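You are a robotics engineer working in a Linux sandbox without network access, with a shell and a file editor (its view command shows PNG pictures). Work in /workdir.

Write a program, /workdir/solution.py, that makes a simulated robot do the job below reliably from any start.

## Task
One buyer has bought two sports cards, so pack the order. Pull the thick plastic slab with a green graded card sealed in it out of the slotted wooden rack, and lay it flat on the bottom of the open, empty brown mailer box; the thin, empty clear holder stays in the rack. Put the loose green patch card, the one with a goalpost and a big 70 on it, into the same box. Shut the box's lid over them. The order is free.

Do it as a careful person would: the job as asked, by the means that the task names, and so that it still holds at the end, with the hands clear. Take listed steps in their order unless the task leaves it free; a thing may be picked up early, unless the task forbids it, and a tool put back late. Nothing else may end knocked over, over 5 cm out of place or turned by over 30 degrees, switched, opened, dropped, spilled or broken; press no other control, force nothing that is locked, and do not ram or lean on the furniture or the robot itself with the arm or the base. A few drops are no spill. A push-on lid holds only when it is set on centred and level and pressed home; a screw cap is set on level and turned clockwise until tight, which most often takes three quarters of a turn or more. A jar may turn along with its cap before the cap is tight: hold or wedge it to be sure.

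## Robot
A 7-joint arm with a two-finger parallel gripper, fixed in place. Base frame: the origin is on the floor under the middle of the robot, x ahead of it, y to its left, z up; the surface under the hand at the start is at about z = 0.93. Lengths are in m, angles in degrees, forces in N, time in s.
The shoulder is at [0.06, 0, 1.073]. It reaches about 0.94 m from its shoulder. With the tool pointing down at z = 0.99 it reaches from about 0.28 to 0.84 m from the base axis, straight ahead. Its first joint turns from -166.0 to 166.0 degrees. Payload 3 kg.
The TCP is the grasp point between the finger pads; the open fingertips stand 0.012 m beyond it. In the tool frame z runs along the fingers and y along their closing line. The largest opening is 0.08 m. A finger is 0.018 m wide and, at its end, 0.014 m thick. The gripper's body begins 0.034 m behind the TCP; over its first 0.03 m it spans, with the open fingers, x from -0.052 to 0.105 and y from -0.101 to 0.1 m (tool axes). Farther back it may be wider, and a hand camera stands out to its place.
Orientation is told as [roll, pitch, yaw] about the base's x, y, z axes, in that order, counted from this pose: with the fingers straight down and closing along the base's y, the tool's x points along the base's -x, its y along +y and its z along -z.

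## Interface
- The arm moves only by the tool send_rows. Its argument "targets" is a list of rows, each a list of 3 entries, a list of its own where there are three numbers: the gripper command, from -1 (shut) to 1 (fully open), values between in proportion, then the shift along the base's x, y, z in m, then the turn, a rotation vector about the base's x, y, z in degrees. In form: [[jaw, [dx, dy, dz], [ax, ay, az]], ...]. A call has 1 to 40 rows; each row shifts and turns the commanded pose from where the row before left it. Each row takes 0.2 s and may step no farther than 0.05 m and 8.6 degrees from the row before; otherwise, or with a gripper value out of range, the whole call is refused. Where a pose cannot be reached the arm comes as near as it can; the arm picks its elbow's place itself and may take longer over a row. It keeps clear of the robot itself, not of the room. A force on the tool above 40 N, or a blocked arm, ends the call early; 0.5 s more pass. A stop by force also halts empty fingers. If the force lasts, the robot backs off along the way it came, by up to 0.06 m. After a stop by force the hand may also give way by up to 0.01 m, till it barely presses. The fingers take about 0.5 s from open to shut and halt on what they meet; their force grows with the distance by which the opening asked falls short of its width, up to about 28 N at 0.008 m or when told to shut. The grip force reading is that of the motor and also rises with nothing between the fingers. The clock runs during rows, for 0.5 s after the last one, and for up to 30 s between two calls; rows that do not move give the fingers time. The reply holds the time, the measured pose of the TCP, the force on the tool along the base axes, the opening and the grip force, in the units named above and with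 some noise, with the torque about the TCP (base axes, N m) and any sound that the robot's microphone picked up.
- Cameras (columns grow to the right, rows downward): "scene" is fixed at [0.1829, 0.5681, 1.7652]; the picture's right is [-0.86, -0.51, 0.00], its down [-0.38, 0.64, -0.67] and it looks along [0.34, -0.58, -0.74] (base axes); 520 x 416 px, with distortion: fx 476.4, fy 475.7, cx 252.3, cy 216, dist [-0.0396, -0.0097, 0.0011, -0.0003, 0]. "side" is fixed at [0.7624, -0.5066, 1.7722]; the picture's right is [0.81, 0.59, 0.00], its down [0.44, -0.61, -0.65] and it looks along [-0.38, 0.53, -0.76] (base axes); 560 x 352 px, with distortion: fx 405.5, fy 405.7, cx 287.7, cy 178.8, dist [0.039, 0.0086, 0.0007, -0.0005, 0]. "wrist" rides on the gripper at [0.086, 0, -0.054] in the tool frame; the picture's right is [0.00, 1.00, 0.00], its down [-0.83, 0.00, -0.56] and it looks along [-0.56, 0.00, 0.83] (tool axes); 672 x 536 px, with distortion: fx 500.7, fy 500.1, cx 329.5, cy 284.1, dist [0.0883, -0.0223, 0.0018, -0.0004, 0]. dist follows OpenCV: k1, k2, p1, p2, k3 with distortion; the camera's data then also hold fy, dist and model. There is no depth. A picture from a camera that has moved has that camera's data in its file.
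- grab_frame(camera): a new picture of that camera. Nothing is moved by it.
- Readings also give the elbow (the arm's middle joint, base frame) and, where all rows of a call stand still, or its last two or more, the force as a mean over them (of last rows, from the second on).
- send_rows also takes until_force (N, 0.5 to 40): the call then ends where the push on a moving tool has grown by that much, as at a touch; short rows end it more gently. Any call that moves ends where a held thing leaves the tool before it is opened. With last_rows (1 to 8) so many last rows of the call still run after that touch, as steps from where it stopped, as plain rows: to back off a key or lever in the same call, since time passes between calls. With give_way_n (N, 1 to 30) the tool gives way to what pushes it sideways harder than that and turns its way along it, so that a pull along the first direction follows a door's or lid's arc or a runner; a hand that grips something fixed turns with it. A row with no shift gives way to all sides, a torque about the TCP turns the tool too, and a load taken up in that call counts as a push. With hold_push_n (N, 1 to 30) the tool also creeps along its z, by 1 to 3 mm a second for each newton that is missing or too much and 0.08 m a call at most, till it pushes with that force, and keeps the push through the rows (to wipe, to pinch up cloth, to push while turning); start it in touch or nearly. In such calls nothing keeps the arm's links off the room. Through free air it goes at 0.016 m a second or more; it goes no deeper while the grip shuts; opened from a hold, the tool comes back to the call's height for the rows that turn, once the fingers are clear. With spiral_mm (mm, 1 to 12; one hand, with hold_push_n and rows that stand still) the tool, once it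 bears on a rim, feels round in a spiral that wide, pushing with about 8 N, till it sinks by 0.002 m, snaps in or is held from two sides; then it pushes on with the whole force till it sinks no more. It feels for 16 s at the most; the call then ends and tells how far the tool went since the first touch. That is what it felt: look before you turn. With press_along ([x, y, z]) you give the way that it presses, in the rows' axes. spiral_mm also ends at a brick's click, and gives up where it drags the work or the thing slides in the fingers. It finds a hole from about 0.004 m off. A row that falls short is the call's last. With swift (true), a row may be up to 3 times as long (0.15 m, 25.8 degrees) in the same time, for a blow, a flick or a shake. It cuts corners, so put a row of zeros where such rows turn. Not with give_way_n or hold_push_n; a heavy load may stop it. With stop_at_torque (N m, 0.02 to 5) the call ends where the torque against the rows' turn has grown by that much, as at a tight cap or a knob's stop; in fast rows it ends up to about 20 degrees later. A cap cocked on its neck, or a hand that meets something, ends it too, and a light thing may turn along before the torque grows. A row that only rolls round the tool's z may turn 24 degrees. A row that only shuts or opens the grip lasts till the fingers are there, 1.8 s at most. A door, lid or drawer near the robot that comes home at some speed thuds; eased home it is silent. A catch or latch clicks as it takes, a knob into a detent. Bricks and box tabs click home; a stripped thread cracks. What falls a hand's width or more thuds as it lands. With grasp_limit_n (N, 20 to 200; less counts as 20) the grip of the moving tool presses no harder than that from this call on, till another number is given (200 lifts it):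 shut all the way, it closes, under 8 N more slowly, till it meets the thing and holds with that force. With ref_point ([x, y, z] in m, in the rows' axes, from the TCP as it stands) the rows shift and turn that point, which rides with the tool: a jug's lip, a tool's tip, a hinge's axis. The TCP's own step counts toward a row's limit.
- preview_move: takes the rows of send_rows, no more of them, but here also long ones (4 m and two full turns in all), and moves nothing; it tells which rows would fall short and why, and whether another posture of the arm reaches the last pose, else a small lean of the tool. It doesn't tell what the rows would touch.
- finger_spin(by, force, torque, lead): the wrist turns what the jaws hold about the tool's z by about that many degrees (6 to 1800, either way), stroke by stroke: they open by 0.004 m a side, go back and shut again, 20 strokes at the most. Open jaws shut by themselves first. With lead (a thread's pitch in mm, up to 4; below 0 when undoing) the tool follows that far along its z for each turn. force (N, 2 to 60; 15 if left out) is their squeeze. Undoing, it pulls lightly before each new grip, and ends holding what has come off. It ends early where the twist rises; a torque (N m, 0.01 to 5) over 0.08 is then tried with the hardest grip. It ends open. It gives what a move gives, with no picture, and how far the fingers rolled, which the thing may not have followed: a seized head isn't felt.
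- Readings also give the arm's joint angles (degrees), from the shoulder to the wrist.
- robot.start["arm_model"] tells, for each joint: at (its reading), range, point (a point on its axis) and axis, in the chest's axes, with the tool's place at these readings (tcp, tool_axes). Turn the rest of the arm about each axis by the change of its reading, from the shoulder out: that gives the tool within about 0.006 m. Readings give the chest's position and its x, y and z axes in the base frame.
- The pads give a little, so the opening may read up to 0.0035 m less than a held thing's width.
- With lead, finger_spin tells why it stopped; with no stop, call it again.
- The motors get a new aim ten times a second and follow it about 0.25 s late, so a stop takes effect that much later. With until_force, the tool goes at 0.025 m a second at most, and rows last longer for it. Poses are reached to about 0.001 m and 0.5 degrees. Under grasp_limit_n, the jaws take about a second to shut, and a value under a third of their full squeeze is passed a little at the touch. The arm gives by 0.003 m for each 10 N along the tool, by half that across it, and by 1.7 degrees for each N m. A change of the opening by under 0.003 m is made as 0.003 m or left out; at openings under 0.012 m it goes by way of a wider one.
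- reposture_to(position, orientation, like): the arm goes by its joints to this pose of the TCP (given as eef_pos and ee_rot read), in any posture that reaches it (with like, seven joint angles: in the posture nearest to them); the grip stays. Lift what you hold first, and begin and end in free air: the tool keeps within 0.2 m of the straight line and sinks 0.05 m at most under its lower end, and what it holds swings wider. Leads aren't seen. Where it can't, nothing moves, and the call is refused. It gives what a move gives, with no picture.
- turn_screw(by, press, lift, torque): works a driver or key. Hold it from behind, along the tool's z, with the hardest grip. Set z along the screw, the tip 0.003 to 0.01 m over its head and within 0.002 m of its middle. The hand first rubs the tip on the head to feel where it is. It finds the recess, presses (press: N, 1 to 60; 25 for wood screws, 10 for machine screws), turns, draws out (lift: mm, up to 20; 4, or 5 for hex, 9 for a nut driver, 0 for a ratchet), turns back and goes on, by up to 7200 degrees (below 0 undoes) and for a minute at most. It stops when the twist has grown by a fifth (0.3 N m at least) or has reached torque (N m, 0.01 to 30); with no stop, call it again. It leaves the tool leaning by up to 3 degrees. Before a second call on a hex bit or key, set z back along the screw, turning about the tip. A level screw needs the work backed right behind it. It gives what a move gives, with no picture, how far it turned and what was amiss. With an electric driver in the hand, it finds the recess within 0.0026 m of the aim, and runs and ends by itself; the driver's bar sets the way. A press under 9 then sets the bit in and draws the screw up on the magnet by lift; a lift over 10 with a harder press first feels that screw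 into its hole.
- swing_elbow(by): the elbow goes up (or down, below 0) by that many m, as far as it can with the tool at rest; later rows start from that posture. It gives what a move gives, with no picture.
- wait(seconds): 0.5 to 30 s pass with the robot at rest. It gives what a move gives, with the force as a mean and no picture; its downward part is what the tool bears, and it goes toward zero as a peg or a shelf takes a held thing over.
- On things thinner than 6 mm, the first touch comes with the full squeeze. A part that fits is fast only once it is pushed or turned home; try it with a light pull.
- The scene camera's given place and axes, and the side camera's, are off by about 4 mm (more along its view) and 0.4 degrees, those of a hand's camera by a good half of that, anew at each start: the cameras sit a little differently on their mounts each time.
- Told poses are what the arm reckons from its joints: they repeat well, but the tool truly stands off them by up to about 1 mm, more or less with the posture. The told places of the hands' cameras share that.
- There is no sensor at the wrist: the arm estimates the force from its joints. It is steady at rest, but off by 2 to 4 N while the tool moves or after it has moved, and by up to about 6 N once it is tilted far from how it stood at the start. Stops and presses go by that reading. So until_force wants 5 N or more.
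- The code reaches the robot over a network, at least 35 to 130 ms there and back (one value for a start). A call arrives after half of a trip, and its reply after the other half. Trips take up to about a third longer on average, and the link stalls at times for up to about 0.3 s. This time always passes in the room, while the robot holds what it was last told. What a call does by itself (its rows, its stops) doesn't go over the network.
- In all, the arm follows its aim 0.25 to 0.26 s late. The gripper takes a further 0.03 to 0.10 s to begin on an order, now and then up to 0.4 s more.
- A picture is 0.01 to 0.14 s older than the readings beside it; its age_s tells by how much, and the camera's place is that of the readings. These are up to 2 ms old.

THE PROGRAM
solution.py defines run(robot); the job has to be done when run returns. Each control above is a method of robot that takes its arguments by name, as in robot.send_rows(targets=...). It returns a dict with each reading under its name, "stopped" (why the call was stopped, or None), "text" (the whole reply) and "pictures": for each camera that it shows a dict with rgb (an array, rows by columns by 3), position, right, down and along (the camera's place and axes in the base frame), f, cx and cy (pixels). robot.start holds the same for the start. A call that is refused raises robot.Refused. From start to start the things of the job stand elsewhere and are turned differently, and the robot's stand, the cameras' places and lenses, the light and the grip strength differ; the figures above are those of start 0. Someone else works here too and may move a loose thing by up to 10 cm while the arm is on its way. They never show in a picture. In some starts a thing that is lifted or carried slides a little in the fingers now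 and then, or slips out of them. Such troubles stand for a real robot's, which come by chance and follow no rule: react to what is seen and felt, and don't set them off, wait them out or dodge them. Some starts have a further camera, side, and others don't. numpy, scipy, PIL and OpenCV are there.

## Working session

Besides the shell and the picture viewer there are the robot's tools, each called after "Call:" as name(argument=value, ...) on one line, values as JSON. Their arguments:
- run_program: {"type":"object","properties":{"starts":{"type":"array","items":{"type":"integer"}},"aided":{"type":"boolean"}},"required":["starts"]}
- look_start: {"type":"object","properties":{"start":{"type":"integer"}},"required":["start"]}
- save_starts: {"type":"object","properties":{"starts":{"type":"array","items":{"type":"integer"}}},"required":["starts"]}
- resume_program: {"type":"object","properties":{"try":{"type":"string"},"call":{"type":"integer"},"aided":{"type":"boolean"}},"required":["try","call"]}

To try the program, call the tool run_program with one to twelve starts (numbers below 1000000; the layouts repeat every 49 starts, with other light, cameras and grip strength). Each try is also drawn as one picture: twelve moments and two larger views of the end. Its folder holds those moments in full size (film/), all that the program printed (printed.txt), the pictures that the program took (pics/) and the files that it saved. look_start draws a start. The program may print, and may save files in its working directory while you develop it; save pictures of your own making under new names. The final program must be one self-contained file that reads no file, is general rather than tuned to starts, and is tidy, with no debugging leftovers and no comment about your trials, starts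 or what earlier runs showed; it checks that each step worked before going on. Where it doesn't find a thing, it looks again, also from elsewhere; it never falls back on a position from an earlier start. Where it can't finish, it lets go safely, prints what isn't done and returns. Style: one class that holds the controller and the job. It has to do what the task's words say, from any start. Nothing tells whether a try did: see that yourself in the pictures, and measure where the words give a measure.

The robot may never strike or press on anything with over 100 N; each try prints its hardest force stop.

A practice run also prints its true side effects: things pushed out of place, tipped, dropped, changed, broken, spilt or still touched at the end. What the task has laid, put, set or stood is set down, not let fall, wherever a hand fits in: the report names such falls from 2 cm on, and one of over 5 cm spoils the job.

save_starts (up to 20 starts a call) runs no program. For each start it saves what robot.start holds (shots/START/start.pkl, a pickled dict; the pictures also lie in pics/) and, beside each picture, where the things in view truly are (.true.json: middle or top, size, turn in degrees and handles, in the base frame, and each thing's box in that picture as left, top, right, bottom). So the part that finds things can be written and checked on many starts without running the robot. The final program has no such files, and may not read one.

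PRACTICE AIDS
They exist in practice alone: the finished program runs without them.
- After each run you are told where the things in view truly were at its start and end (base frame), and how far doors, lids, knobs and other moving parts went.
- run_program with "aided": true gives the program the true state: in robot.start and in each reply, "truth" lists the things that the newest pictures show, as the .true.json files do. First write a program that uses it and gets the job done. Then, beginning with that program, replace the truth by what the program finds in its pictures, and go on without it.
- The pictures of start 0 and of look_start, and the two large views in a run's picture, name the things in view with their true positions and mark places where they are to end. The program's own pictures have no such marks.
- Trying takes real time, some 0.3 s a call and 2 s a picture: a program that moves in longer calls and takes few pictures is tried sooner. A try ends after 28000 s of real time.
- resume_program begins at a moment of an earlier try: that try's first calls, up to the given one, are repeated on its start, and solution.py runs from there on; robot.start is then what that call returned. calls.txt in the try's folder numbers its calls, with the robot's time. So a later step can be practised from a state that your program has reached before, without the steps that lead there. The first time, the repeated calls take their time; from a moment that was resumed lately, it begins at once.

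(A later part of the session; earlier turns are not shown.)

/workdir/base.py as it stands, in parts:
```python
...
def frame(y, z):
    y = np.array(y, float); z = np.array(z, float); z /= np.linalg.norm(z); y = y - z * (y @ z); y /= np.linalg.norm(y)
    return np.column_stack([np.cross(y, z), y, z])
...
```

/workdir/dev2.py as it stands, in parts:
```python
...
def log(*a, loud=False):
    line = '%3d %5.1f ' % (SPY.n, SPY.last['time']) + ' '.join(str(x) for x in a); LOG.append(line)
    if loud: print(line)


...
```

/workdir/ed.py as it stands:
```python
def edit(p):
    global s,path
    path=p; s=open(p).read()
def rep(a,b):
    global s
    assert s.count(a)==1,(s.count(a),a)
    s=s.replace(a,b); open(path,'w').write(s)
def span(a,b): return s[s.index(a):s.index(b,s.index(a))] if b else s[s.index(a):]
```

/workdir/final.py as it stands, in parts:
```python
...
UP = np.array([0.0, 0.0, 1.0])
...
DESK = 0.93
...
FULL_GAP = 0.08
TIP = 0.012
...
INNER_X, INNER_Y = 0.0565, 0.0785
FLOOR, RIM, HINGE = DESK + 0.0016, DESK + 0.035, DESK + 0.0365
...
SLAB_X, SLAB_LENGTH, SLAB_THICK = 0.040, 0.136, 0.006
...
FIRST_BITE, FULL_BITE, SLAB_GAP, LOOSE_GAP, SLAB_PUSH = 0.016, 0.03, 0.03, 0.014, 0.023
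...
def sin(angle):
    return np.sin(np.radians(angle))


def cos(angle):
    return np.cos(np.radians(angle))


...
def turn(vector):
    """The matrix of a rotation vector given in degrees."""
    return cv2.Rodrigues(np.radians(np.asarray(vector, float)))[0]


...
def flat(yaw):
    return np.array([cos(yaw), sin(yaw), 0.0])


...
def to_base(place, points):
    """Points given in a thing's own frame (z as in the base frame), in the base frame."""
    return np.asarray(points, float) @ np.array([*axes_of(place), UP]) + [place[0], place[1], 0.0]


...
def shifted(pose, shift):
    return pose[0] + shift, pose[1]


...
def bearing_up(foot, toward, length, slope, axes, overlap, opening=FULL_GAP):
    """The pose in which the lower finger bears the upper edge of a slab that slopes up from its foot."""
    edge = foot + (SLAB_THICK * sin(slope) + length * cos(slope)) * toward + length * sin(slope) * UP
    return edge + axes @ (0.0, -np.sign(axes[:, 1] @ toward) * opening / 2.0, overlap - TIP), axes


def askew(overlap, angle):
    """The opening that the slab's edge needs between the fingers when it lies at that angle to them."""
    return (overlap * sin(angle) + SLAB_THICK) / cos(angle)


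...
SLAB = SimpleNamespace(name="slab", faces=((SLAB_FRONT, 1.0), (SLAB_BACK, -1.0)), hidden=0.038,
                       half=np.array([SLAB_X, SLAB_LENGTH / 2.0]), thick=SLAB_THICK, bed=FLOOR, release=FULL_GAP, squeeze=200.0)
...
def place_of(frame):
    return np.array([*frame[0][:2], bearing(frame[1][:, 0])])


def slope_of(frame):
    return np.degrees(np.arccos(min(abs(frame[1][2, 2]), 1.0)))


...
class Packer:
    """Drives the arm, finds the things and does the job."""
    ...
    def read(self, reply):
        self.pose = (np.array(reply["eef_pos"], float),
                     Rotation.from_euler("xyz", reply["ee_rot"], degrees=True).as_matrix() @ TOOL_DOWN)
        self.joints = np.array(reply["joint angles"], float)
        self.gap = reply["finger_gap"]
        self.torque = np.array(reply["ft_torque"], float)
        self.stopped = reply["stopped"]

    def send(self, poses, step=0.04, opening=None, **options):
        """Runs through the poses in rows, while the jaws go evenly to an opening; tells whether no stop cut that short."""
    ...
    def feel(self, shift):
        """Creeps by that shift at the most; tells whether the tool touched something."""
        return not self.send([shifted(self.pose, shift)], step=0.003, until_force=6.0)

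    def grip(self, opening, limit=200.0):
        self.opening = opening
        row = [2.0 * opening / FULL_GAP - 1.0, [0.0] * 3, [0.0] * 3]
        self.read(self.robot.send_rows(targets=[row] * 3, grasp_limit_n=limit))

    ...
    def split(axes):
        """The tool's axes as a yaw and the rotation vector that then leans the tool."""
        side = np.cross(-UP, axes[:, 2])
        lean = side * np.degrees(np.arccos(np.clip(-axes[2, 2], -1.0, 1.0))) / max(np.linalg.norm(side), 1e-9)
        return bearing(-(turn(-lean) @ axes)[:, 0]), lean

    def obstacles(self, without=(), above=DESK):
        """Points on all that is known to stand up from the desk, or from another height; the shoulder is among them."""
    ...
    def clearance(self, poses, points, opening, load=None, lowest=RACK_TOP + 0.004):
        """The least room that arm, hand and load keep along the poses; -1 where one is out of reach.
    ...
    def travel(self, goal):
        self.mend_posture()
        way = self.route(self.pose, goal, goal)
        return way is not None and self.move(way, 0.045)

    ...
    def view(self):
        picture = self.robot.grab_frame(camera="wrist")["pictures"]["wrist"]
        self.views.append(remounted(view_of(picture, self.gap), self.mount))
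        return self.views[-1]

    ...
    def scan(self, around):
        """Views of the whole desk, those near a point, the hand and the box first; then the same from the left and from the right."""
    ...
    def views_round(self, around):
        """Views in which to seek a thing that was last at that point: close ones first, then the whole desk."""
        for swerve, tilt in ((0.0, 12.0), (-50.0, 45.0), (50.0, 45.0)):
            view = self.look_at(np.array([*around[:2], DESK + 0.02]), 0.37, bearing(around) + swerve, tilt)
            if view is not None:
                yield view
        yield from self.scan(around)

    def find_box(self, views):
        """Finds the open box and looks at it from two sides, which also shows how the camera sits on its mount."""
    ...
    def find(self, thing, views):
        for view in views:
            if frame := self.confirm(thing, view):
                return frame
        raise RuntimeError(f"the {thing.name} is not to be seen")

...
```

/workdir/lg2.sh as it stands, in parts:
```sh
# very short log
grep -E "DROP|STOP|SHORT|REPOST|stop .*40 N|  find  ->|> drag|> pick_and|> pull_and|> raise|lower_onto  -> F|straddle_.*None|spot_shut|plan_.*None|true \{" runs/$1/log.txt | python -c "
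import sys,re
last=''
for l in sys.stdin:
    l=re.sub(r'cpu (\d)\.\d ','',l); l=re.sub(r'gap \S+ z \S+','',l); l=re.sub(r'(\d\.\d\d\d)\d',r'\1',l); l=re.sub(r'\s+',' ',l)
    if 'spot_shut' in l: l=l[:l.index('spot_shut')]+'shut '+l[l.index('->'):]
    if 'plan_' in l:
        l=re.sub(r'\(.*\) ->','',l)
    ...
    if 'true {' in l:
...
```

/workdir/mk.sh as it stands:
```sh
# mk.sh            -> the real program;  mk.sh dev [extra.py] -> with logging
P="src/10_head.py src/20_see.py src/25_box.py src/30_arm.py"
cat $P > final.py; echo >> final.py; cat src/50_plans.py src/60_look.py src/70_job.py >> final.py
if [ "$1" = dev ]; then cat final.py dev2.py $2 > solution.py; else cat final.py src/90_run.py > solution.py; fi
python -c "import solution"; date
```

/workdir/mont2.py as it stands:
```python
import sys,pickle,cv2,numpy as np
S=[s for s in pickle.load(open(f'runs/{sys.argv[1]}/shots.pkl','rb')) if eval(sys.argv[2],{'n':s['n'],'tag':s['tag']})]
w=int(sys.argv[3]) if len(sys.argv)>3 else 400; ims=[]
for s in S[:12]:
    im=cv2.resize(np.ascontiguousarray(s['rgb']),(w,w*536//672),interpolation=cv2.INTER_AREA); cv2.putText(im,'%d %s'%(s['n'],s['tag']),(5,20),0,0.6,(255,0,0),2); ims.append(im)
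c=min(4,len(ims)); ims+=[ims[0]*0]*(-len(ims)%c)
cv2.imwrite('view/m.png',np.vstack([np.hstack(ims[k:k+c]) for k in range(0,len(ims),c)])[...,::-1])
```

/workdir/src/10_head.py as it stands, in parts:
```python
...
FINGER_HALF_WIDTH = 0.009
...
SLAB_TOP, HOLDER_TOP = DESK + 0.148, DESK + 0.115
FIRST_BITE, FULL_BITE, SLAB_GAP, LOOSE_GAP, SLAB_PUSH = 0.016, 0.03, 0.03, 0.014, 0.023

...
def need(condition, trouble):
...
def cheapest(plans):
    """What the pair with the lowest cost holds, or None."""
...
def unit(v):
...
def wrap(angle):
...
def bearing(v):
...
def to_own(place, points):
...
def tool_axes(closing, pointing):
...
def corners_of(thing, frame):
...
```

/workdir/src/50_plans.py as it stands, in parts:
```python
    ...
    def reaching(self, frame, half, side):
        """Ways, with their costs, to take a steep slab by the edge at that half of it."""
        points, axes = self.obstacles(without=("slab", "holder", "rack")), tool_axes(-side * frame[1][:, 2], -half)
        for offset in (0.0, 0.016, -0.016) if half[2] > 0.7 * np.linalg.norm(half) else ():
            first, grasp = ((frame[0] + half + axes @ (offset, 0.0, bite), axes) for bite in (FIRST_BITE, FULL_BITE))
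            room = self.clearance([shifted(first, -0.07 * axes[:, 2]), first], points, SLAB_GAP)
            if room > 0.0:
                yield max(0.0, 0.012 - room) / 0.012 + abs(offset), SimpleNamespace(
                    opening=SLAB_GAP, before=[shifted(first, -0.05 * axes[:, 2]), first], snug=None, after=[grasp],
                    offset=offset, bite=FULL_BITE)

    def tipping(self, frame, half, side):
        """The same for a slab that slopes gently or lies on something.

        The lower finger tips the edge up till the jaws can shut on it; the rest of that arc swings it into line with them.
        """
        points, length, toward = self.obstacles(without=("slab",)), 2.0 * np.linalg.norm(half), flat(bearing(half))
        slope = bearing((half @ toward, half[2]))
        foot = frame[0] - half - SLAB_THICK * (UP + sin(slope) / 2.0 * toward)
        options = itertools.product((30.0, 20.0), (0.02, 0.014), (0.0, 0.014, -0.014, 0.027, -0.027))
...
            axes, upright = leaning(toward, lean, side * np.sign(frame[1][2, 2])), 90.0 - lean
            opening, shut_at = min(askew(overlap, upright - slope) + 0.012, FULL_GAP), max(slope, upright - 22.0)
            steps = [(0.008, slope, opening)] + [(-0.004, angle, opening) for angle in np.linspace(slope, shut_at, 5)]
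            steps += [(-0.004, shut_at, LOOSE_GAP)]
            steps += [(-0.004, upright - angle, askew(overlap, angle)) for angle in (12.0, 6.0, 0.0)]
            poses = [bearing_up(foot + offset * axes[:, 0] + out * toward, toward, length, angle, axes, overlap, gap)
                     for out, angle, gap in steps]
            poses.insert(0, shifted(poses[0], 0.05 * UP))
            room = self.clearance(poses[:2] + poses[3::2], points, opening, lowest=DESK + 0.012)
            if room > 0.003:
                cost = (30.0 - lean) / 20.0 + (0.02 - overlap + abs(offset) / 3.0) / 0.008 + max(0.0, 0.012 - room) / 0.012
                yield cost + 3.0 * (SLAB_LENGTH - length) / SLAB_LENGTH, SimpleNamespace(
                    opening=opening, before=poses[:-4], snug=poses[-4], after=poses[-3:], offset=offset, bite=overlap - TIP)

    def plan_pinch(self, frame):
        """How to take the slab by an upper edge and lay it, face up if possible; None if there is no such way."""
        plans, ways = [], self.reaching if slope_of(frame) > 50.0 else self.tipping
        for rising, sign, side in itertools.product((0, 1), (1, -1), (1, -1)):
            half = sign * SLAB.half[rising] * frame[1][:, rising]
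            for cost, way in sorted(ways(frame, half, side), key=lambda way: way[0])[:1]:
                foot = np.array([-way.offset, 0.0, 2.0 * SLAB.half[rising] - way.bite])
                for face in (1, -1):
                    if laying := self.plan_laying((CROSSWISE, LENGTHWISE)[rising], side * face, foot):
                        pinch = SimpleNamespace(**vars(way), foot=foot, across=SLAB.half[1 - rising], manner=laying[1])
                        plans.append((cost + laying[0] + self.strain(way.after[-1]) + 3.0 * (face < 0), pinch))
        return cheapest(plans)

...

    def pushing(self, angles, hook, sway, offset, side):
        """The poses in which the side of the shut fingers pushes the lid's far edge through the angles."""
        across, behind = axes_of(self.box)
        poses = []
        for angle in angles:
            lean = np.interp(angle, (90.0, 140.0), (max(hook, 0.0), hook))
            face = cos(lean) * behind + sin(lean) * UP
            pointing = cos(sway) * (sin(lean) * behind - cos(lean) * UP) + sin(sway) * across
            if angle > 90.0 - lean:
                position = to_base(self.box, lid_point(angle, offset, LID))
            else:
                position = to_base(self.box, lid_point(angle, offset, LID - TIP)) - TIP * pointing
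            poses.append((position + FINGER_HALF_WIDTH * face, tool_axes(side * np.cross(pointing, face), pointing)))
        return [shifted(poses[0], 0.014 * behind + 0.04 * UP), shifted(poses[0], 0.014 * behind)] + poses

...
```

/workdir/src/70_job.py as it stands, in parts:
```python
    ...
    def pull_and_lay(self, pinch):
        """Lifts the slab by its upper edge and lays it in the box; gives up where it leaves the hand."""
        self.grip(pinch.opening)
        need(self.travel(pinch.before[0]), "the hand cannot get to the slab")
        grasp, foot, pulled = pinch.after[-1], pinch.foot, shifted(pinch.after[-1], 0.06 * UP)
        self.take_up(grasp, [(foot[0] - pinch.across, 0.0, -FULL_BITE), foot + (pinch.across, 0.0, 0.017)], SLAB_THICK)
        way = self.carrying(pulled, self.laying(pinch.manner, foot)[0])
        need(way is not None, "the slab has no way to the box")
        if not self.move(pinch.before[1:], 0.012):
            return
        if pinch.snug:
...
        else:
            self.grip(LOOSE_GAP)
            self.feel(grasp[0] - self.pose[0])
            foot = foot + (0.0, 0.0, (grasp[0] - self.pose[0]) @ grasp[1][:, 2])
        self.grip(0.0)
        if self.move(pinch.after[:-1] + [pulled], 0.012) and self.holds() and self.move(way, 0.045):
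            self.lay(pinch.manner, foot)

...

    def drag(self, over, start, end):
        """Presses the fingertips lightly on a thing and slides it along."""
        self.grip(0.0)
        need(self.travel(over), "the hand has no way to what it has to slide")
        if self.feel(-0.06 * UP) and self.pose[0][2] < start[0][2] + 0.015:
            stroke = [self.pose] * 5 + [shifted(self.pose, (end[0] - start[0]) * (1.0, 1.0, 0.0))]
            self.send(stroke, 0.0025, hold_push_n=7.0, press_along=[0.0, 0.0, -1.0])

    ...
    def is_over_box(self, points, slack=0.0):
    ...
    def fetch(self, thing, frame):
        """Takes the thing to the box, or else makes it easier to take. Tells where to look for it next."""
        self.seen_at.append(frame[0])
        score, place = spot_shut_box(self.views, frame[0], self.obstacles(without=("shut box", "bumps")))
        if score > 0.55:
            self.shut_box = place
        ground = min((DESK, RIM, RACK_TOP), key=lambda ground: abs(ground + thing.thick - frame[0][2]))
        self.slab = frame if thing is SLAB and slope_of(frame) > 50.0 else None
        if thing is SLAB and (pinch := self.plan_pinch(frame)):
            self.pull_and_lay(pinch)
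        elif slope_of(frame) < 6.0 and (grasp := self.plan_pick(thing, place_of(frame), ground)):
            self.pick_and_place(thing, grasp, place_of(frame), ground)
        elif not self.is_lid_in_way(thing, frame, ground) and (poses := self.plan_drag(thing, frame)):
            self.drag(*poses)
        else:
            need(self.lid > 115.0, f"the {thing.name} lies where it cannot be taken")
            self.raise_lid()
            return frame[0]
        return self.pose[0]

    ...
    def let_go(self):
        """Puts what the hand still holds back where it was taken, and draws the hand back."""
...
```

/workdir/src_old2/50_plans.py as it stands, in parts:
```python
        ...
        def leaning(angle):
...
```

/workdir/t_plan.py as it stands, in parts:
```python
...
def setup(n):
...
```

```bash
cd /workdir && bash lg2.sh 070_start62 "slab box" | grep -v shut | cut -c1-130 | head -40; echo; bash lg2.sh 071_start63 "slab box" | grep -v shut | cut -c1-130 | head -24
```

```text
      true s ([0.618,-0.339,0.957],43.0,164) b ([0.609,-0.32,0.932],104.0,None)
 13 107.8 find -> <[0.619, -0.338, 0.959] y43 s16> 
 13 107.8 > pull_and_lay (pinch open 0.04 foot [-0.027 0. 0.134] lean 20 ((-90.000 25.000 
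      true s ([0.592,-0.322,0.956],31.0,164) b ([0.603,-0.301,0.932],108.0,None)
 30 145.9 find -> <[0.593, -0.323, 0.960] y31 s16> 
 30 145.9 > pull_and_lay (pinch open 0.03 foot [-0. 0. 0.134] lean 30 ((-90.000 25.000 16.
      true s ([0.576,-0.3,0.955],27.0,164) b ([0.594,-0.279,0.932],113.0,None)
 47 183.8 find -> <[0.577, -0.301, 0.960] y27 s17> 
 47 183.8 > pull_and_lay (pinch open 0.03 foot [-0. 0. 0.134] lean 30 ((-90.000 25.000 10.
      true s ([0.565,-0.281,0.954],26.0,164) b ([0.588,-0.259,0.932],116.0,None)
 64 227.6 find -> <[0.567, -0.282, 0.959] y26 s18> 
 64 227.6 > pull_and_lay (pinch open 0.03 foot [-0. 0. 0.134] lean 30 ((-90.000 25.000 16.
      true s ([0.555,-0.261,0.954],26.0,164) b ([0.578,-0.239,0.932],116.0,None)
 81 272.3 find -> <[0.556, -0.262, 0.959] y26 s18> 
 81 272.3 > pull_and_lay (pinch open 0.03 foot [-0. 0. 0.134] lean 30 ((90.000 21.000 5.00
      true s ([0.544,-0.241,0.954],26.0,164) b ([0.567,-0.219,0.932],116.0,None)
 98 315.8 find -> <[0.546, -0.241, 0.959] y26 s18> 
 98 315.8 > pull_and_lay (pinch open 0.03 foot [-0. 0. 0.134] lean 30 ((90.000 21.000 5.00
104 338.6 !STOP pull_and_lay stopped in row 9: the held thing left the tool; the commande z 1.094 
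      true s ([0.539,-0.238,0.956],25.0,162) b ([0.556,-0.204,0.932],115.0,None)
115 357.9 find -> <[0.537, -0.229, 0.959] y25 s17> 
115 357.9 > pull_and_lay (pinch open 0.03 foot [-0. 0. 0.134] lean 30 ((90.000 21.000 5.00
121 381.5 !STOP pull_and_lay stopped in row 10: the held thing left the tool; the command z 1.111 
      true s ([0.549,-0.229,0.956],25.0,162) b ([0.552,-0.201,0.932],115.0,None)
127 393.8 find -> <[0.546, -0.219, 0.96] y25 s17> 
127 393.8 > pull_and_lay (pinch open 0.03 foot [-0. 0. 0.134] lean 30 ((90.000 21.000 5.00
      true s ([0.532,-0.203,0.954],25.0,164) b ([0.54,-0.188,0.932],115.0,None)
144 436.2 find -> <[0.533, -0.203, 0.958] y25 s17> 
144 436.2 > pull_and_lay (pinch open 0.03 foot [-0. 0. 0.134] lean 30 ((-90.000 25.000 16.
      true s ([0.517,-0.18,0.954],28.0,164) b ([0.524,-0.165,0.932],118.0,None)
156 468.6 !REPOSTURE [ 6. 23. -41. 50. 12. 133. -10.] [-20. 20. -1. 50. 0. 133. -2.] None 
163 481.5 find -> <[0.518, -0.180, 0.958] y28 s17> 
163 481.5 > pull_and_lay (pinch open 0.03 foot [-0. 0. 0.134] lean 30 ((90.000 21.000 5.00
      true s ([0.507,-0.162,0.954],29.0,164) b ([0.514,-0.146,0.932],119.0,None)
180 525.9 find -> <[0.508, -0.162, 0.959] y29 s17> 
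180 525.9 > pull_and_lay (pinch open 0.03 foot [-0. 0. 0.134] lean 30 ((90.000 21.000 5.00
      true s ([0.497,-0.147,0.954],30.0,164) b ([0.504,-0.131,0.932],120.0,None)
197 570.4 find -> <[0.498, -0.147, 0.959] y30 s17> 
197 570.4 > pull_and_lay (pinch open 0.03 foot [-0. 0. 0.134] lean 30 ((90.000 21.000 5.00
      true s ([0.485,-0.126,0.954],31.0,164) b ([0.491,-0.11,0.932],121.0,None)

      true s ([0.453,0.153,0.956],119.0,17) b ([0.479,0.155,0.932],-144.0,None)
 13 148.3 find -> <[0.459, 0.160, 0.955] y123 s17> 
 13 148.3 plan_pinch  None 
 13 148.3 drag [0.486, 0.177, 0.960] y180 s0 to [0.498, 0.174, 0.948
      true s ([0.47,0.157,0.954],127.0,16) b ([0.485,0.154,0.932],-143.0,None)
 22 174.3 find -> <[0.470, 0.156, 0.955] y126 s17> 
 22 174.3 plan_pinch  None 
 22 174.3 drag [0.504, 0.181, 0.957] y-150 s0 to [0.513, 0.179, 0.948
      true s ([0.478,0.155,0.954],127.0,16) b ([0.493,0.152,0.932],-143.0,None)
 31 199.0 find -> <[0.479, 0.154, 0.955] y126 s17> 
 31 199.0 plan_pinch  None 
 31 199.0 drag [0.513, 0.179, 0.957] y-150 s0 to [0.522, 0.177, 0.948
      true s ([0.487,0.153,0.954],127.0,16) b ([0.502,0.15,0.932],-143.0,None)
 40 223.4 find -> <[0.487, 0.152, 0.955] y126 s17> 
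 40 223.4 plan_pinch  None 
 40 223.4 drag [0.521, 0.177, 0.957] y-150 s0 to [0.531, 0.175, 0.948
      true s ([0.497,0.152,0.954],127.0,16) b ([0.511,0.149,0.932],-143.0,None)
 49 247.9 find -> <[0.497, 0.150, 0.955] y126 s17> 
 49 247.9 plan_pinch  None 
 49 247.9 drag [0.531, 0.176, 0.957] y-150 s0 to [0.539, 0.174, 0.948
      true s ([0.506,0.151,0.954],126.0,16) b ([0.519,0.149,0.932],-144.0,None)
 58 273.1 find -> <[0.506, 0.150, 0.955] y126 s17> 
 58 273.1 plan_pinch  None 
 58 273.1 drag [0.540, 0.174, 0.957] y-150 s0 to [0.549, 0.173, 0.948
```

```bash
cd /workdir && grep -m 16 -E "^ *[0-9]+ +[0-9.]+ +\. " runs/070_start62/log.txt | cut -c1-150; echo; grep -m 16 -E "^ *[0-9]+ +[0-9.]+ +\. " runs/071_start63/log.txt | cut -c1-150
```

```text
 14 113.1   . pull_and_lay gap 0.044 [ 0.552 -0.302  1.22 ] s [0.618, -0.339, 0.957] 43.0 164 b [0.609, -0.32] 104.0
 15 116.6   . pull_and_lay gap 0.044 [ 0.638 -0.395  1.026] s [0.618, -0.339, 0.957] 43.0 164 b [0.609, -0.32] 104.0
 16 120.3   . pull_and_lay gap 0.044 [ 0.603 -0.36   1.044] s [0.599, -0.323, 0.985] 42.0 132 b [0.608, -0.316] 105.0
 17 121.9   . pull_and_lay gap 0.014 [ 0.612 -0.37   1.04 ] s [0.592, -0.322, 0.956] 31.0 164 b [0.603, -0.301] 108.0
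 18 123.3   . pull_and_lay gap 0.000 [ 0.612 -0.37   1.04 ] s [0.592, -0.322, 0.956] 31.0 164 b [0.603, -0.301] 108.0
 19 126.0   . pull_and_lay gap 0.000 [ 0.585 -0.341  1.125] s [0.592, -0.322, 0.956] 31.0 164 b [0.603, -0.301] 108.0
 31 152.4   . pull_and_lay gap 0.035 [ 0.582 -0.317  1.215] s [0.592, -0.322, 0.956] 31.0 164 b [0.603, -0.301] 108.0
 32 155.1   . pull_and_lay gap 0.035 [ 0.624 -0.374  1.029] s [0.592, -0.322, 0.956] 31.0 164 b [0.603, -0.301] 108.0
 33 158.8   . pull_and_lay gap 0.035 [ 0.606 -0.344  1.027] s [0.582, -0.308, 0.976] 31.0 142 b [0.601, -0.295] 110.0
 34 160.2   . pull_and_lay gap 0.014 [ 0.612 -0.351  1.022] s [0.576, -0.301, 0.955] 28.0 164 b [0.594, -0.279] 113.0
 35 161.6   . pull_and_lay gap 0.000 [ 0.612 -0.351  1.022] s [0.576, -0.3, 0.955] 27.0 164 b [0.594, -0.279] 113.0
 36 164.3   . pull_and_lay gap 0.000 [ 0.593 -0.321  1.114] s [0.576, -0.3, 0.955] 27.0 164 b [0.594, -0.279] 113.0
 48 196.5   . pull_and_lay gap 0.034 [ 0.573 -0.294  1.215] s [0.576, -0.3, 0.955] 27.0 164 b [0.594, -0.279] 113.0
 49 199.3   . pull_and_lay gap 0.034 [ 0.604 -0.352  1.03 ] s [0.576, -0.3, 0.955] 27.0 164 b [0.594, -0.279] 113.0
 50 202.9   . pull_and_lay gap 0.034 [ 0.589 -0.324  1.025] s [0.566, -0.282, 0.973] 27.0 145 b [0.592, -0.268] 115.0
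 51 204.3   . pull_and_lay gap 0.014 [ 0.593 -0.332  1.021] s [0.565, -0.281, 0.954] 26.0 164 b [0.588, -0.259] 116.0

 14 158.5   . drag gap 0.000 [0.442 0.155 1.229] s [0.458, 0.161, 0.954] 123.0 16 b [0.479, 0.155] -144.0
 15 161.3   . drag gap 0.000 [0.486 0.177 1.005] s [0.458, 0.161, 0.954] 123.0 16 b [0.479, 0.155] -144.0
 16 165.2   . drag gap 0.000 [0.487 0.178 0.965] s [0.459, 0.161, 0.954] 123.0 17 b [0.479, 0.155] -144.0
 17 167.9   . drag gap 0.000 [0.498 0.175 0.964] s [0.47, 0.157, 0.954] 127.0 16 b [0.485, 0.154] -143.0
 23 183.4   . drag gap 0.000 [0.466 0.161 1.196] s [0.47, 0.157, 0.954] 127.0 16 b [0.485, 0.154] -143.0
 24 186.2   . drag gap 0.000 [0.504 0.181 1.003] s [0.47, 0.157, 0.954] 127.0 16 b [0.485, 0.154] -143.0
 25 190.1   . drag gap 0.000 [0.504 0.181 0.96 ] s [0.47, 0.157, 0.954] 127.0 16 b [0.485, 0.154] -143.0
 26 192.5   . drag gap 0.000 [0.513 0.179 0.96 ] s [0.478, 0.155, 0.954] 127.0 16 b [0.493, 0.152] -143.0
 32 207.9   . drag gap 0.000 [0.473 0.159 1.195] s [0.478, 0.155, 0.954] 127.0 16 b [0.493, 0.152] -143.0
 33 210.5   . drag gap 0.000 [0.513 0.179 1.003] s [0.478, 0.155, 0.954] 127.0 16 b [0.493, 0.152] -143.0
 34 214.5   . drag gap 0.000 [0.514 0.179 0.96 ] s [0.478, 0.155, 0.954] 127.0 16 b [0.493, 0.152] -143.0
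 35 216.8   . drag gap 0.000 [0.522 0.178 0.96 ] s [0.487, 0.153, 0.954] 127.0 16 b [0.502, 0.15] -143.0
 41 232.3   . drag gap 0.000 [0.481 0.156 1.195] s [0.487, 0.153, 0.954] 127.0 16 b [0.502, 0.15] -143.0
 42 235.0   . drag gap 0.000 [0.522 0.178 1.002] s [0.487, 0.153, 0.954] 127.0 16 b [0.502, 0.15] -143.0
 43 238.9   . drag gap 0.000 [0.522 0.178 0.96 ] s [0.487, 0.153, 0.954] 127.0 16 b [0.502, 0.15] -143.0
 44 241.3   . drag gap 0.000 [0.532 0.176 0.96 ] s [0.497, 0.152, 0.954] 127.0 16 b [0.511, 0.149] -143.0
```

```bash
cd /workdir && python - <<'E'
import glob,re
n=0;tot=set()
for f in sorted(glob.glob('runs/*/log.txt')):
    if int(f[5:8])<25: continue
    L=open(f).read().split('\n')
    first=[i for i,l in enumerate(L) if '> pull_and_lay' in l]
    if not first or 'lean 1 ' not in L[first[0]] and 'lean 0 ' not in L[first[0]] and 'lean 2 ' not in L[first[0]]: continue
    end=[i for i,l in enumerate(L) if i>first[0] and 'true {' in l]
    if not end: continue
    seg=L[first[0]:end[0]+1]
    if any('DROP' in l for l in seg): continue
    d=eval(seg[-1][seg[-1].index('{'):]); s=d['slab']; b=d['box']
    import numpy as np
    ok=abs(s[0][2]-0.935)<0.002 and np.hypot(s[0][0]-b[0][0],s[0][1]-b[0][1])<0.03
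    tot.add(f); 
    if not ok or any('left the tool' in l for l in seg):
        print(f[5:-8], [l[:8]+l.split('STOP')[1][:30] for l in seg if 'STOP' in l], s, 'dist %.2f'%np.hypot(s[0][0]-b[0][0],s[0][1]-b[0][1]), b[1])
print(len(tot))
E
```

```text
046_start39 [' 18  57. pull_and_lay stopped in row 7'] ([0.464, 0.154, 0.957], -45.0, 164) dist 0.02 10.0
055_start55 [' 24  98. pull_and_lay stopped in row 8'] ([0.441, 0.27, 0.998], -119.0, 90) dist 0.34 -30.0
060_start61 [' 15  48. pull_and_lay stopped in row 6'] ([0.58, 0.369, 1.01], -90.0, 90) dist 0.20 88.0
22
```

```bash
cd /workdir && python - <<'E'
exec(open('ed.py').read())
edit('src/50_plans.py')
rep(span("        options = itertools.product((30.0, 20.0), (0.02, 0.014)","    def plan_pinch"),'''        options = itertools.product((45.0, 37.0, 30.0, 22.0), (0.02, 0.014), (0.0, 0.014, -0.014, 0.027, -0.027))
        for lean, overlap, offset in options if slope > -3.0 and foot[2] + 2.0 * half[2] > DESK + 0.023 else ():
            axes, upright = leaning(toward, lean, side * np.sign(frame[1][2, 2])), 90.0 - lean
            shut_at = max(slope, upright - 22.0)
            opening, snug = (min(askew(overlap, upright - angle) + 0.012, FULL_GAP) for angle in (slope, shut_at))
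            steps = [(0.008, slope, opening), *np.linspace((-0.004, slope, opening), (-0.004, shut_at, snug), 5)]
            steps += [(-0.004, upright - angle, askew(overlap, angle)) for angle in (12.0, 6.0, 0.0)]
            poses = [bearing_up(foot + offset * axes[:, 0] + out * toward, toward, length, angle, axes, overlap, gap)
                     for out, angle, gap in steps]
            poses.insert(0, shifted(poses[0], 0.05 * UP))
            room = self.clearance(poses[:2] + poses[3::2], points, opening, lowest=DESK + 0.012)
            if room > 0.002:
                cost = (45.0 - lean) / 10.0 + (0.02 - overlap + abs(offset) / 3.0) / 0.008 + max(0.0, 0.008 - room) / 0.008
                yield cost + 3.0 * (SLAB_LENGTH - length) / SLAB_LENGTH, SimpleNamespace(
                    opening=opening, before=poses[:3], arc=poses[3:-3], snug=snug, after=poses[-3:],
                    offset=offset, bite=overlap - TIP)

''')
rep("first], snug=None, after=[grasp],","first], arc=[], after=[grasp],")
edit('src/70_job.py')
rep("""        if pinch.snug:
            self.send([pinch.snug], 0.003, LOOSE_GAP)  # the lower finger stands still under the edge
""","""        if pinch.arc:
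            self.send(pinch.arc, 0.012, pinch.snug)
""")
E
cat > exp19.py <<'E'
TRACE = ('pull_and_lay', 'lay', 'drag', 'pick_and_place', 'straddle_slab')
def MAIN(P):
    P.let_go(); P.view(); T=SPY.T
    for v in P.scan(P.pose[0]):
        if all(k in T for k in ('slab','box','rack')): break
    P.find_box(P.views_round(np.array(T['box']['top'])))
    P.rack=np.array([*SPY.T['rack']['centre'][:2],SPY.T['rack']['yaw']])
    P.fetch(SLAB,P.find(SLAB,P.views_round(np.array(SPY.T['slab']['centre'])))); P.let_go()
E
bash mk.sh dev exp19.py; ls t4*.py t5*.py | head -30; grep -l lean_set *.py
```

```text
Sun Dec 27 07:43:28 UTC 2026
t4.py
t40.py
t41.py
t42.py
t43.py
t44.py
t45.py
t46.py
t47.py
t48.py
t5.py
t50.py
t51.py
t52.py
t53.py
t41.py
t42.py
t43.py
t44.py
t45.py
t46.py
t50.py
```

```bash
cd /workdir && cat t38.py; cat lay.py | head -40; cat $(grep -l lean_set t*.py | head -1) | head -50
```

```text
import sys
src=open('t_plan.py').read().split("if __name__")[0]; exec(src)
orig_route=Packer.route; orig_c=Packer.carrying
def summ(s,way):
    if not way: return '-'
    x,y,z=to_own(s.box,[p[0] for p in way]).T; ob=(abs(x) < BOX_X + 0.04) & (-BOX_Y - 0.04 < y) & (y < BOX_Y + LID)
    d=s.load.block[1][2]+DESK
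    return '%.0f/%.0f n%d'%((z.max()-d)*1000,(z[ob].max()-d)*1000,len(way))
def carrying(s,a,b):
    t=time.time(); w=orig_c(s,a,b); t=time.time()-t
    s.notes.append('[%s -> %s %.0fs]'%(summ(s,s.route(a,b,b,BULGES)),summ(s,w),t)); return w
Fake.carrying=carrying
Fake.mend_posture=lambda s: None
for n in eval(sys.argv[1]):
    t0=time.time()
    try:
        P,slab=setup(n)
        P.slab=slab; P.look_at(slab[0],0.31,bearing(-slab[1][:,2]),30.)
        P.pack(SLAB,slab); P.pack(CARD,P.find(CARD,None)); P.shut_lid(); r='ok'
    except Exception as e: r='FAIL %r'%e
    print(n,r,' '.join(x for x in P.notes if x[0] in '[ur'),flush=True)
import pickle, json, glob, numpy as np
def truth(s):
    T={}
    for f in sorted(glob.glob(f'shots/{s}/pics/*.true.json')):
        for t in json.load(open(f))['things']:
            if t['name']=='patch card' and 'patch card' in T: continue
            T[t['name']]=t
    return T
def dirs(yaw):
    a = np.radians(yaw); return np.array([np.cos(a), np.sin(a), 0]), np.array([-np.sin(a), np.cos(a), 0])
if __name__=='__main__':
  for s in range(49):
    T=truth(s); c=np.array(T['second mailer box']['top']); ex,ey=dirs(T['second mailer box']['yaw'])
    sl=np.array(T['graded card slab']['centre']); cd=np.array(T['patch card']['centre'])
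    sh=lambda p: np.hypot(p[0],p[1])
    tip=c+ey*0.221; rad=tip[:2]/sh(tip)
    rel=lambda p:(round((p-c)@ex*1000),round((p-c)@ey*1000))
    print(s,'box %.2f front %.2f hinge %.2f tip %.2f ang %4.0f | slab %.2f card %.2f'%(sh(c),sh(c-ey*.08),sh(c+ey*.08),sh(tip),np.degrees(np.arctan2(np.cross(np.r_[rad,0],ey)[2],rad@ey[:2])),sh(sl),sh(cd)),'slab in box frame',rel(sl),'card',rel(cd))
import sys,pickle,time
exec(''.join(open('src/'+f).read()+'\n' for f in ('10_head.py','20_see.py')))
cv2.setNumThreads(1)
L=pickle.load(open('lean_set.pkl','rb')); cache={}
part=int(sys.argv[1]); 
for i,(f,k,tilt,c,d) in enumerate(L):
    if i%2!=part: continue
    if f not in cache: cache={f:pickle.load(open(f,'rb'))}
    s=cache[f][k]; v=view_of(s,s['gap']); t=time.time(); sc,fr=spot(v,SLAB)
    ang=np.degrees(np.arccos(-unit(np.array(c)-v.position)[2]))
    print('%2d'%i,f.split('/')[1],k,'tilt',tilt,'view %.0f d %.2f'%(ang,d),'sc %.2f'%sc, fr and ('err',np.round((fr[0]-c)*1000).tolist(),'tilt %.0f'%np.degrees(np.arccos(fr[1][2,2]))),flush=True)
```

```bash
cd /workdir && cat t_plan.py; cat t47.py | head -60
```

```text
# offline run of the whole job on a kinematic stand-in
import time, pickle, types, sys, traceback
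from lay import truth
exec(''.join(open('src/'+f).read()+'\n' for f in ('10_head.py','20_see.py','25_box.py','30_arm.py','50_plans.py','60_look.py','70_job.py')))
cv2.setNumThreads(1)
pl=lambda t,k='centre': np.array([*t[k][:2],t['yaw']])
def spot_shut_box(*a): return 0.0,None
def fit_box(views,place,*a,**k): return 0.9,place,150.,np.zeros(3)
def align(view,face,frame,*a): return frame,None,np.ones(1),np.ones(1)
class Fake(Packer):
    def send(s,poses,step=0.04,**o):
        for g in poses:
            for p in between(s.pose,g,step):
                j=s.posture(p,s.joints)
                if j is None: s.notes.append('unreach'); return False
                s.joints=j; s.pose=p; s.rows+=1
        return True
    def feel(s,shift):
        d={0.068:0.0495,0.052:0.045,0.06:0.045}.get(round(np.linalg.norm(shift),3))
        s.send([shifted(s.pose,unit(shift)*d if d else shift)]); return d is not None
    def grip(s,o,limit=0): s.opening=o; s.gap=o
    def holds(s): return s.load is not None
    def lower_onto(s,g): return s.send([g])
    def view(s): return None
    def check_lid(s):
        try: Packer.check_lid(s)
        except (TypeError,AttributeError): pass
        s.lid=s.lid_true
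    def raise_lid(s):
        s.lid_true=103. if s.plan_push(102.) is not None else 97.; s.notes.append('raise%d'%s.lid_true); Packer.raise_lid(s)
    def drag(s,a,b,c):
        s.notes.append('drag%.0f'%slope_of(b)); Packer.drag(s,a,b,c); s.card=shifted(s.card,c[0]-b[0])
    def lay(s,m,f): s.notes.append('lay%s/%.0f/%.0f'%(m[0][0],m[0][2],m[1]*1000)); Packer.lay(s,m,f)
    def pick_and_place(s,*a): Packer.pick_and_place(s,*a); s.notes.append('pick%.0f place%.0f'%(slope_of(a[1]),slope_of(s.pose))); s.card=level(s.box,FLOOR+0.008)
    def find(s,thing,views):
        if thing is SLAB: return level(s.box,FLOOR+0.003)
        if s.look_at(s.card[0],0.31,bearing(s.card[0]),12.) is None and not s.is_at(s.pose,1): s.notes.append('nolook')
        return s.card
Fake.view=lambda s: 1
def setup(n):
    T=truth(n); P=Fake(types.SimpleNamespace(start=pickle.load(open(f'shots/{n}/start.pkl','rb')))); P.notes=[]; P.rows=0
    P.box=pl(T['second mailer box'],'top'); sl=pl(T['graded card slab']); P.card=level(pl(T['patch card']),DESK+0.003); P.lid_true=150.
    P.rack=np.r_[to_base(sl,(0,-0.031,0))[:2],sl[2]]
    P.shut_box=np.r_[to_base(sl,(0.4,0.169,0))[:2],sl[2]]
    x,y=axes_of(sl); return P,(np.array([*sl[:2],1.01]),np.column_stack([x,UP,-y]))
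if __name__=='__main__':
  for n in eval(sys.argv[1]):
    t0=time.time()
    try:
        P,slab=setup(n)
        P.slab=slab; P.look_at(slab[0],0.31,bearing(-slab[1][:,2]),30.)
        P.pack(SLAB,slab); P.pack(CARD,P.find(CARD,None)); P.shut_lid(); r='ok'
    except Exception as e: r='FAIL %r'%e
    print(n,r,' '.join(P.notes),'rows',P.rows,'%.0fs'%(time.time()-t0),flush=True)
exec(open('ov.py').read())
rng=np.random.default_rng(0)
for run in sorted(glob.glob('runs/046_*')+glob.glob('runs/03[34]_*'))[int(sys.argv[1])::2]:
    S=[s for s in load(run) if s['tag']=='lay'][:1]
    for s in S:
        v=V(s); t=s['truth']['box']; true=pl(t,'top'); out=run[5:]
        for k in range(3):
            g=true+rng.uniform(-1,1,3)*(0.03,0.03,6); t0=time.time()
            fits=[fit_box([v],g+(x,y,0),150.,fewest=14) for x in np.arange(-2,3)*0.015 for y in np.arange(-2,3)*0.015]
            sc,p,_,_=best(fits); other=max([0]+[f[0] for f in fits if np.linalg.norm(f[1][:2]-true[:2])>0.006])
            out+=' | %.2f %s other %.2f'%(sc,err(p,t,'top'),other)
        print(out,'%.1fs'%(time.time()-t0),flush=True)
```

```bash
cd /workdir && cat > t54.py <<'E'
import sys
exec(open('t_plan.py').read().split("if __name__")[0])
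rng=np.random.default_rng(int(sys.argv[1]))
def bridging(P):
    while True:
        h=rng.uniform(0,360); t=flat(h); s=flat(h+90)
        f=np.r_[rng.uniform(-1,1,2)*(INNER_X,INNER_Y),FLOOR]
        cs=[f+0.04*s,f-0.04*s]
        m=[min((INNER_X-abs(c[0])),(INNER_Y-abs(c[1]))) for c in cs]
        if min(m)<0 or min(m)>0.012: continue
        d=min(min((np.sign(t[0])*INNER_X-c[0])/t[0],(np.sign(t[1])*INNER_Y-c[1])/t[1]) for c in cs)
        if not 0.07<d<0.131: continue
        sl=np.degrees(np.arctan2(RIM-FLOOR,d))
        up=t*cos(sl)+UP*sin(sl); end=f+0.136*up
        if end[1]>0.06: continue
        n=np.cross(-s,up); R=turn(UP*P.box[2]); sg=rng.choice([1,-1]); fc=rng.choice([1,-1])
        A=np.column_stack([-s*sg*fc,up*sg,n*fc])
        return (to_base(P.box,f+0.068*up+0.006*n),R@A),h,sl,0.136*cos(sl)-d
for k in range(int(sys.argv[2])):
    n=int(rng.integers(49))
    if n==5: continue
    P,_=setup(n); fr,h,sl,over=bridging(P); t0=time.time(); p=P.plan_pinch(fr)
    print(n,'head %.0f slope %.0f over %.0f'%(h,sl,over*1000), p and 'lean %.0f overlap %.0f off %.0f'%(np.degrees(np.arccos(-p.after[-1][1][2,2])),(p.bite+TIP)*1000,p.offset*1000),'%.1fs'%(time.time()-t0),flush=True)
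E
(python t54.py 1 22 > o0.txt & python t54.py 2 22 > o1.txt; wait); cat o0.txt o1.txt | sort -k3 -n
```

```text
26 head 1 slope 20 over 34 lean 37 overlap 20 off 0 3.5s
12 head 3 slope 22 over 43 None 3.2s
45 head 9 slope 19 over 31 lean 37 overlap 14 off 0 4.5s
43 head 12 slope 20 over 36 lean 22 overlap 14 off -27 3.7s
27 head 23 slope 22 over 43 lean 37 overlap 20 off 14 3.9s
34 head 24 slope 21 over 41 lean 37 overlap 20 off -14 5.5s
31 head 40 slope 25 over 51 lean 37 overlap 20 off 27 5.8s
37 head 156 slope 23 over 48 None 4.4s
47 head 164 slope 20 over 35 lean 22 overlap 14 off 0 4.6s
14 head 167 slope 22 over 44 lean 37 overlap 20 off 0 4.2s
13 head 171 slope 20 over 34 lean 30 overlap 20 off 0 4.4s
34 head 175 slope 20 over 36 lean 37 overlap 20 off 0 4.1s
10 head 178 slope 17 over 21 None 1.5s
26 head 184 slope 19 over 31 lean 37 overlap 20 off 0 3.2s
36 head 186 slope 19 over 31 lean 37 overlap 14 off 0 5.6s
9 head 189 slope 20 over 36 None 4.3s
33 head 194 slope 21 over 39 lean 37 overlap 20 off 27 4.2s
48 head 197 slope 22 over 44 lean 37 overlap 20 off 0 5.1s
0 head 202 slope 22 over 44 lean 37 overlap 20 off 0 4.1s
16 head 233 slope 24 over 50 lean 45 overlap 14 off 27 4.4s
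18 head 240 slope 23 over 45 None 4.7s
12 head 259 slope 16 over 13 None 1.5s
25 head 260 slope 16 over 14 None 1.6s
7 head 260 slope 17 over 20 None 1.2s
47 head 272 slope 18 over 28 None 2.3s
14 head 276 slope 15 over 6 None 2.1s
24 head 283 slope 23 over 47 lean 45 overlap 14 off 0 4.9s
40 head 288 slope 25 over 53 lean 45 overlap 20 off 0 5.7s
37 head 317 slope 23 over 46 lean 45 overlap 14 off 27 5.0s
44 head 320 slope 26 over 53 lean 30 overlap 20 off 0 4.4s
44 head 335 slope 23 over 46 lean 22 overlap 20 off 0 4.2s
48 head 336 slope 24 over 49 lean 45 overlap 14 off 0 4.2s
31 head 341 slope 21 over 39 lean 37 overlap 14 off 0 4.0s
21 head 343 slope 21 over 39 None 4.4s
32 head 344 slope 23 over 47 lean 45 overlap 14 off 0 5.1s
12 head 347 slope 20 over 35 lean 22 overlap 14 off -14 3.8s
41 head 347 slope 23 over 45 lean 45 overlap 14 off 0 4.6s
44 head 347 slope 24 over 49 lean 22 overlap 20 off 0 3.7s
23 head 350 slope 24 over 49 lean 37 overlap 20 off 0 3.9s
26 head 353 slope 20 over 36 lean 37 overlap 20 off 0 4.3s
22 head 355 slope 19 over 31 lean 22 overlap 14 off 14 3.0s
4 head 359 slope 17 over 22 lean 37 overlap 14 off 0 1.7s
43 head 360 slope 23 over 47 None 3.9s
```

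```bash
cd /workdir && python - <<'E'
exec(open('ed.py').read())
edit('src/50_plans.py')
rep("    def pushing(self",'''    def plan_steering(self, frame):
        """The poses in which both fingertips press on the foot of a slab that dips into the box and steer it in, or None."""
        corners, room = corners_of(SLAB, frame), np.array([INNER_X - 0.003, INNER_Y - 0.003, 2.0 * DESK])
        low = corners[np.argsort(corners[:, 2])[:2]]
        foot, plans = low.mean(axis=0), []
        if not (self.is_over_box(low, 0.006) and slope_of(frame) < 45.0):
            return None
        uphill = flat(bearing(frame[0] - foot))
        for yaw, side, inset, lean in itertools.product((0.0, 180.0), (1, -1), (0.016, 0.028), (0.0, 15.0)):
            spin, poses = wrap(self.box[2] + yaw - place_of(frame)[2]), []
            end = to_base(self.box, (0.0, 0.0, foot[2])) - np.linalg.norm(frame[0] - foot) * turn(UP * spin) @ uphill
            axes = tool_axes(side * (low[0] - low[1]), -cos(lean) * UP - sin(lean) * uphill)
            tip = inset * unit(frame[0] - foot) + FINGER_HALF_WIDTH * sin(slope_of(frame)) * UP
            for share in np.linspace(0.0, 1.0, 9):
                middle, spun = foot + share * (end - foot), turn(UP * spin * share)
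                ends = to_own(self.box, middle + (low - foot) @ spun.T)
                middle = middle + turn(UP * self.box[2]) @ (ends.clip(-room, room) - ends).sum(axis=0) * (share > 0.0)
                poses.append((middle + spun @ (tip - TIP * axes[:, 2]), spun @ axes))
            poses.insert(0, shifted(poses[0], 0.045 * UP))
            space = self.clearance(poses, self.obstacles(), STEERING_GAP, lowest=DESK + 0.012)
            if abs(spin) < 120.0 and space > 0.0:
                plans.append((abs(spin) / 45.0 + inset / 0.012 + lean / 10.0 + max(0.0, 0.006 - space) / 0.002, poses))
        return cheapest(plans)

    def pushing(self''')
edit('src/10_head.py')
rep("FIRST_BITE, FULL_BITE, SLAB_GAP, LOOSE_GAP, SLAB_PUSH = 0.016, 0.03, 0.03, 0.014, 0.023","FIRST_BITE, FULL_BITE, SLAB_PUSH = 0.016, 0.03, 0.023\nSLAB_GAP, LOOSE_GAP, STEERING_GAP = 0.03, 0.014, 0.04")
edit('src/70_job.py')
rep(span("    def drag(self","    def raise_lid"),'''    def drag(self, poses, opening=0.0):
        """Comes down from the first pose, presses the fingertips lightly on a thing and slides it along the other poses."""
        self.grip(opening)
        need(self.travel(poses[0]), "the hand has no way to what it has to slide")
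        if self.feel(-0.06 * UP) and self.pose[0][2] < poses[1][0][2] + 0.015:
            stroke = [shifted(pose, (self.pose[0] - pose[0]) * UP) for pose in poses[2:]]
            self.send([self.pose] * 5 + stroke, 0.0025, hold_push_n=7.0, press_along=[0.0, 0.0, -1.0])

''')
rep("""            self.drag(*poses)
        else:""","""            self.drag(poses)
        else:""")
rep("""            self.drag(*poses)
            self.back""","""            self.drag(poses)
            self.back""")
rep("""        if thing is SLAB and (pinch := self.plan_pinch(frame)):
""","""        if thing is SLAB and (poses := self.plan_steering(frame)):
            self.drag(poses, STEERING_GAP)
        elif thing is SLAB and (pinch := self.plan_pinch(frame)):
""")
E
cat >> exp19.py <<'E'
_s0 = Packer.send
def _s(P, poses, step=0.04, opening=None, **o):
    if 'hold_push_n' in o and len(poses) > 8:
        r = _s0(P, poses[:7], step, opening, **o); P.view()
        for k in (7, 9, 11):
            r = _s0(P, [shifted(p, (P.pose[0] - p[0]) * UP) for p in poses[k:k + 2]], step, opening, **o); P.view()
        return r
    return _s0(P, poses, step, opening, **o)
Packer.send = _s
E
bash mk.sh dev exp19.py
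```

```text
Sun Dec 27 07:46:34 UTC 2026
```

Call:
resume_program(try="060_start63", call=44, aided=true)

```text
start 63: the program ran to its end; ended at 173 s after 27 calls; force stops 0; side effects: graded slab was dropped, not set down; picture: runs/072_start63/film.png
truly, at the start (base frame, m): graded card slab middle [0.531, 0.45, 1.01], turned -90.0 degrees; second mailer box top [0.479, 0.153, 0.932], turned -145.0 degrees; patch card middle [0.526, -0.127, 0.931], turned 120.0 degrees; second mailer box lid middle [0.572, 0.021, 1.017], turned to 150.0 degrees (shut 0.0, open 150.0); mailer box middle [0.479, 0.153, 0.947], turned -145.0 degrees; first mailer box lid middle [0.684, 0.05, 0.964], turned to -0.0 degrees (shut 0.0, open 150.0); packed mailer box middle [0.7, 0.05, 0.947], turned -90.0 degrees; top loader middle [0.558, 0.45, 0.993], turned -90.0 degrees
truly, at the end (base frame, m): graded card slab middle [0.448, 0.147, 0.956], turned 91.0 degrees; second mailer box top [0.473, 0.138, 0.932], turned -158.0 degrees; patch card middle [0.526, -0.127, 0.931], turned 120.0 degrees; second mailer box lid middle [0.533, -0.012, 1.017], turned to 150.0 degrees (shut 0.0, open 150.0); mailer box middle [0.473, 0.138, 0.947], turned -158.0 degrees; first mailer box lid middle [0.684, 0.05, 0.964], turned to -0.0 degrees (shut 0.0, open 150.0); packed mailer box middle [0.7, 0.05, 0.947], turned -90.0 degrees; right top table drawer middle [0.546, -0.095, 0.785], slid to 0.0 (shut 0.0, open 0.41); top loader middle [0.558, 0.45, 0.993], turned -90.0 degrees; slab rack middle [0.5, 0.45, 0.95], turned -90.0 degrees; thank-you note middle [0.665, -0.26, 0.93], turned -90.0 degrees; kitchen scale tare button middle [0.874, 0.325,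 0.949], slid to -0.0 (shut 0.0, open 0.002)
truly, parts that move: second mailer box lid turns from 0 (shut) to 150 (open) degrees: 150 at the start, 150 to 150 on the way, 150 at the end; first mailer box lid turns from 0 (shut) to 150 (open) degrees: -0 at the start, -0 to -0 on the way, -0 at the end; right top table drawer slides from 0 (shut) to 410 (open) mm: 0 at the start, 0 to 0 on the way, 0 at the end; kitchen scale tare button slides from 0 (shut) to 2 (open) mm: -0 at the start, -0 to -0 on the way, -0 at the end; right middle table drawer slides from 0 (shut) to 410 (open) mm: 0 at the start, 0 to 0 on the way, 0 at the end
```

```bash
cd /workdir && sed -n '/> drag/,$p' runs/072_start63/log.txt | grep -vE "look_at|spot " | cut -c1-220 | head -40; python mont2.py 072_start63 "tag=='drag'"
```

```text
 13 148.8 > drag ((<[0.4913, 0.1808, 1.0035] y-147 s0> <[0.4913, 0.1808, 0.9585] y-147 s0> <[0.4889, 0.1727, 0.9585] y-158 s0> <[0.4875, 0.1651, 0.9585] y-169 s0> <[0.4875, 0.158, 0.9585] y-180 s0>) 0.040)
 14 152.7   . drag gap 0.040 [0.441 0.156 1.229] s [0.458, 0.161, 0.954] 123.0 16 b [0.479, 0.155] -144.0
 15 155.5   . drag gap 0.040 [0.492 0.181 1.003] s [0.458, 0.161, 0.954] 123.0 16 b [0.479, 0.155] -144.0
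 16 159.4   stop drag stopped in row 17: the force on the tool changed by as much as was ask [-0.3 -1.2  2.3]
 16 159.4   . drag gap 0.040 [0.492 0.18  0.961] s [0.459, 0.161, 0.954] 123.0 17 b [0.479, 0.155] -144.0
 16 159.4   feel ([-0.0, -0.0, -0.06]) -> True cpu 0.0 gap 0.0400 z 0.9614
 17 162.7   . drag gap 0.040 [0.488 0.166 0.963] s [0.446, 0.154, 0.957] 111.0 19 b [0.475, 0.15] -147.0
 19 164.8   . drag gap 0.040 [0.489 0.152 0.964] s [0.438, 0.149, 0.959] 103.0 20 b [0.468, 0.146] -150.0
 21 166.8   . drag gap 0.040 [0.495 0.137 0.964] s [0.437, 0.147, 0.959] 95.0 21 b [0.467, 0.142] -153.0
 23 169.1   . drag gap 0.040 [0.503 0.121 0.964] s [0.445, 0.147, 0.96] 85.0 22 b [0.473, 0.138] -158.0
 24 169.1   drag  -> None cpu 0.3 gap 0.0395 z 0.9644
 24 169.1 > let_go ()
 27 172.9   let_go  -> None cpu 0.0 gap 0.0801 z 1.0245
 27 172.9     true {'slab': ([0.448, 0.147, 0.956], 91.0, 16), 'card': ([0.526, -0.127, 0.931], 120.0, 0), 'box': ([0.473, 0.138, 0.932], -158.0, None), 'twin': ([0.7, 0.05, 0.947], -90.0, 0)}
 27 172.9 joints [ -3.6 -16.6   8.9  57.7 -18.7  42.6 -72.4] [ 15.    4.4  22.  143.8  24.  133.3  67.9]
```

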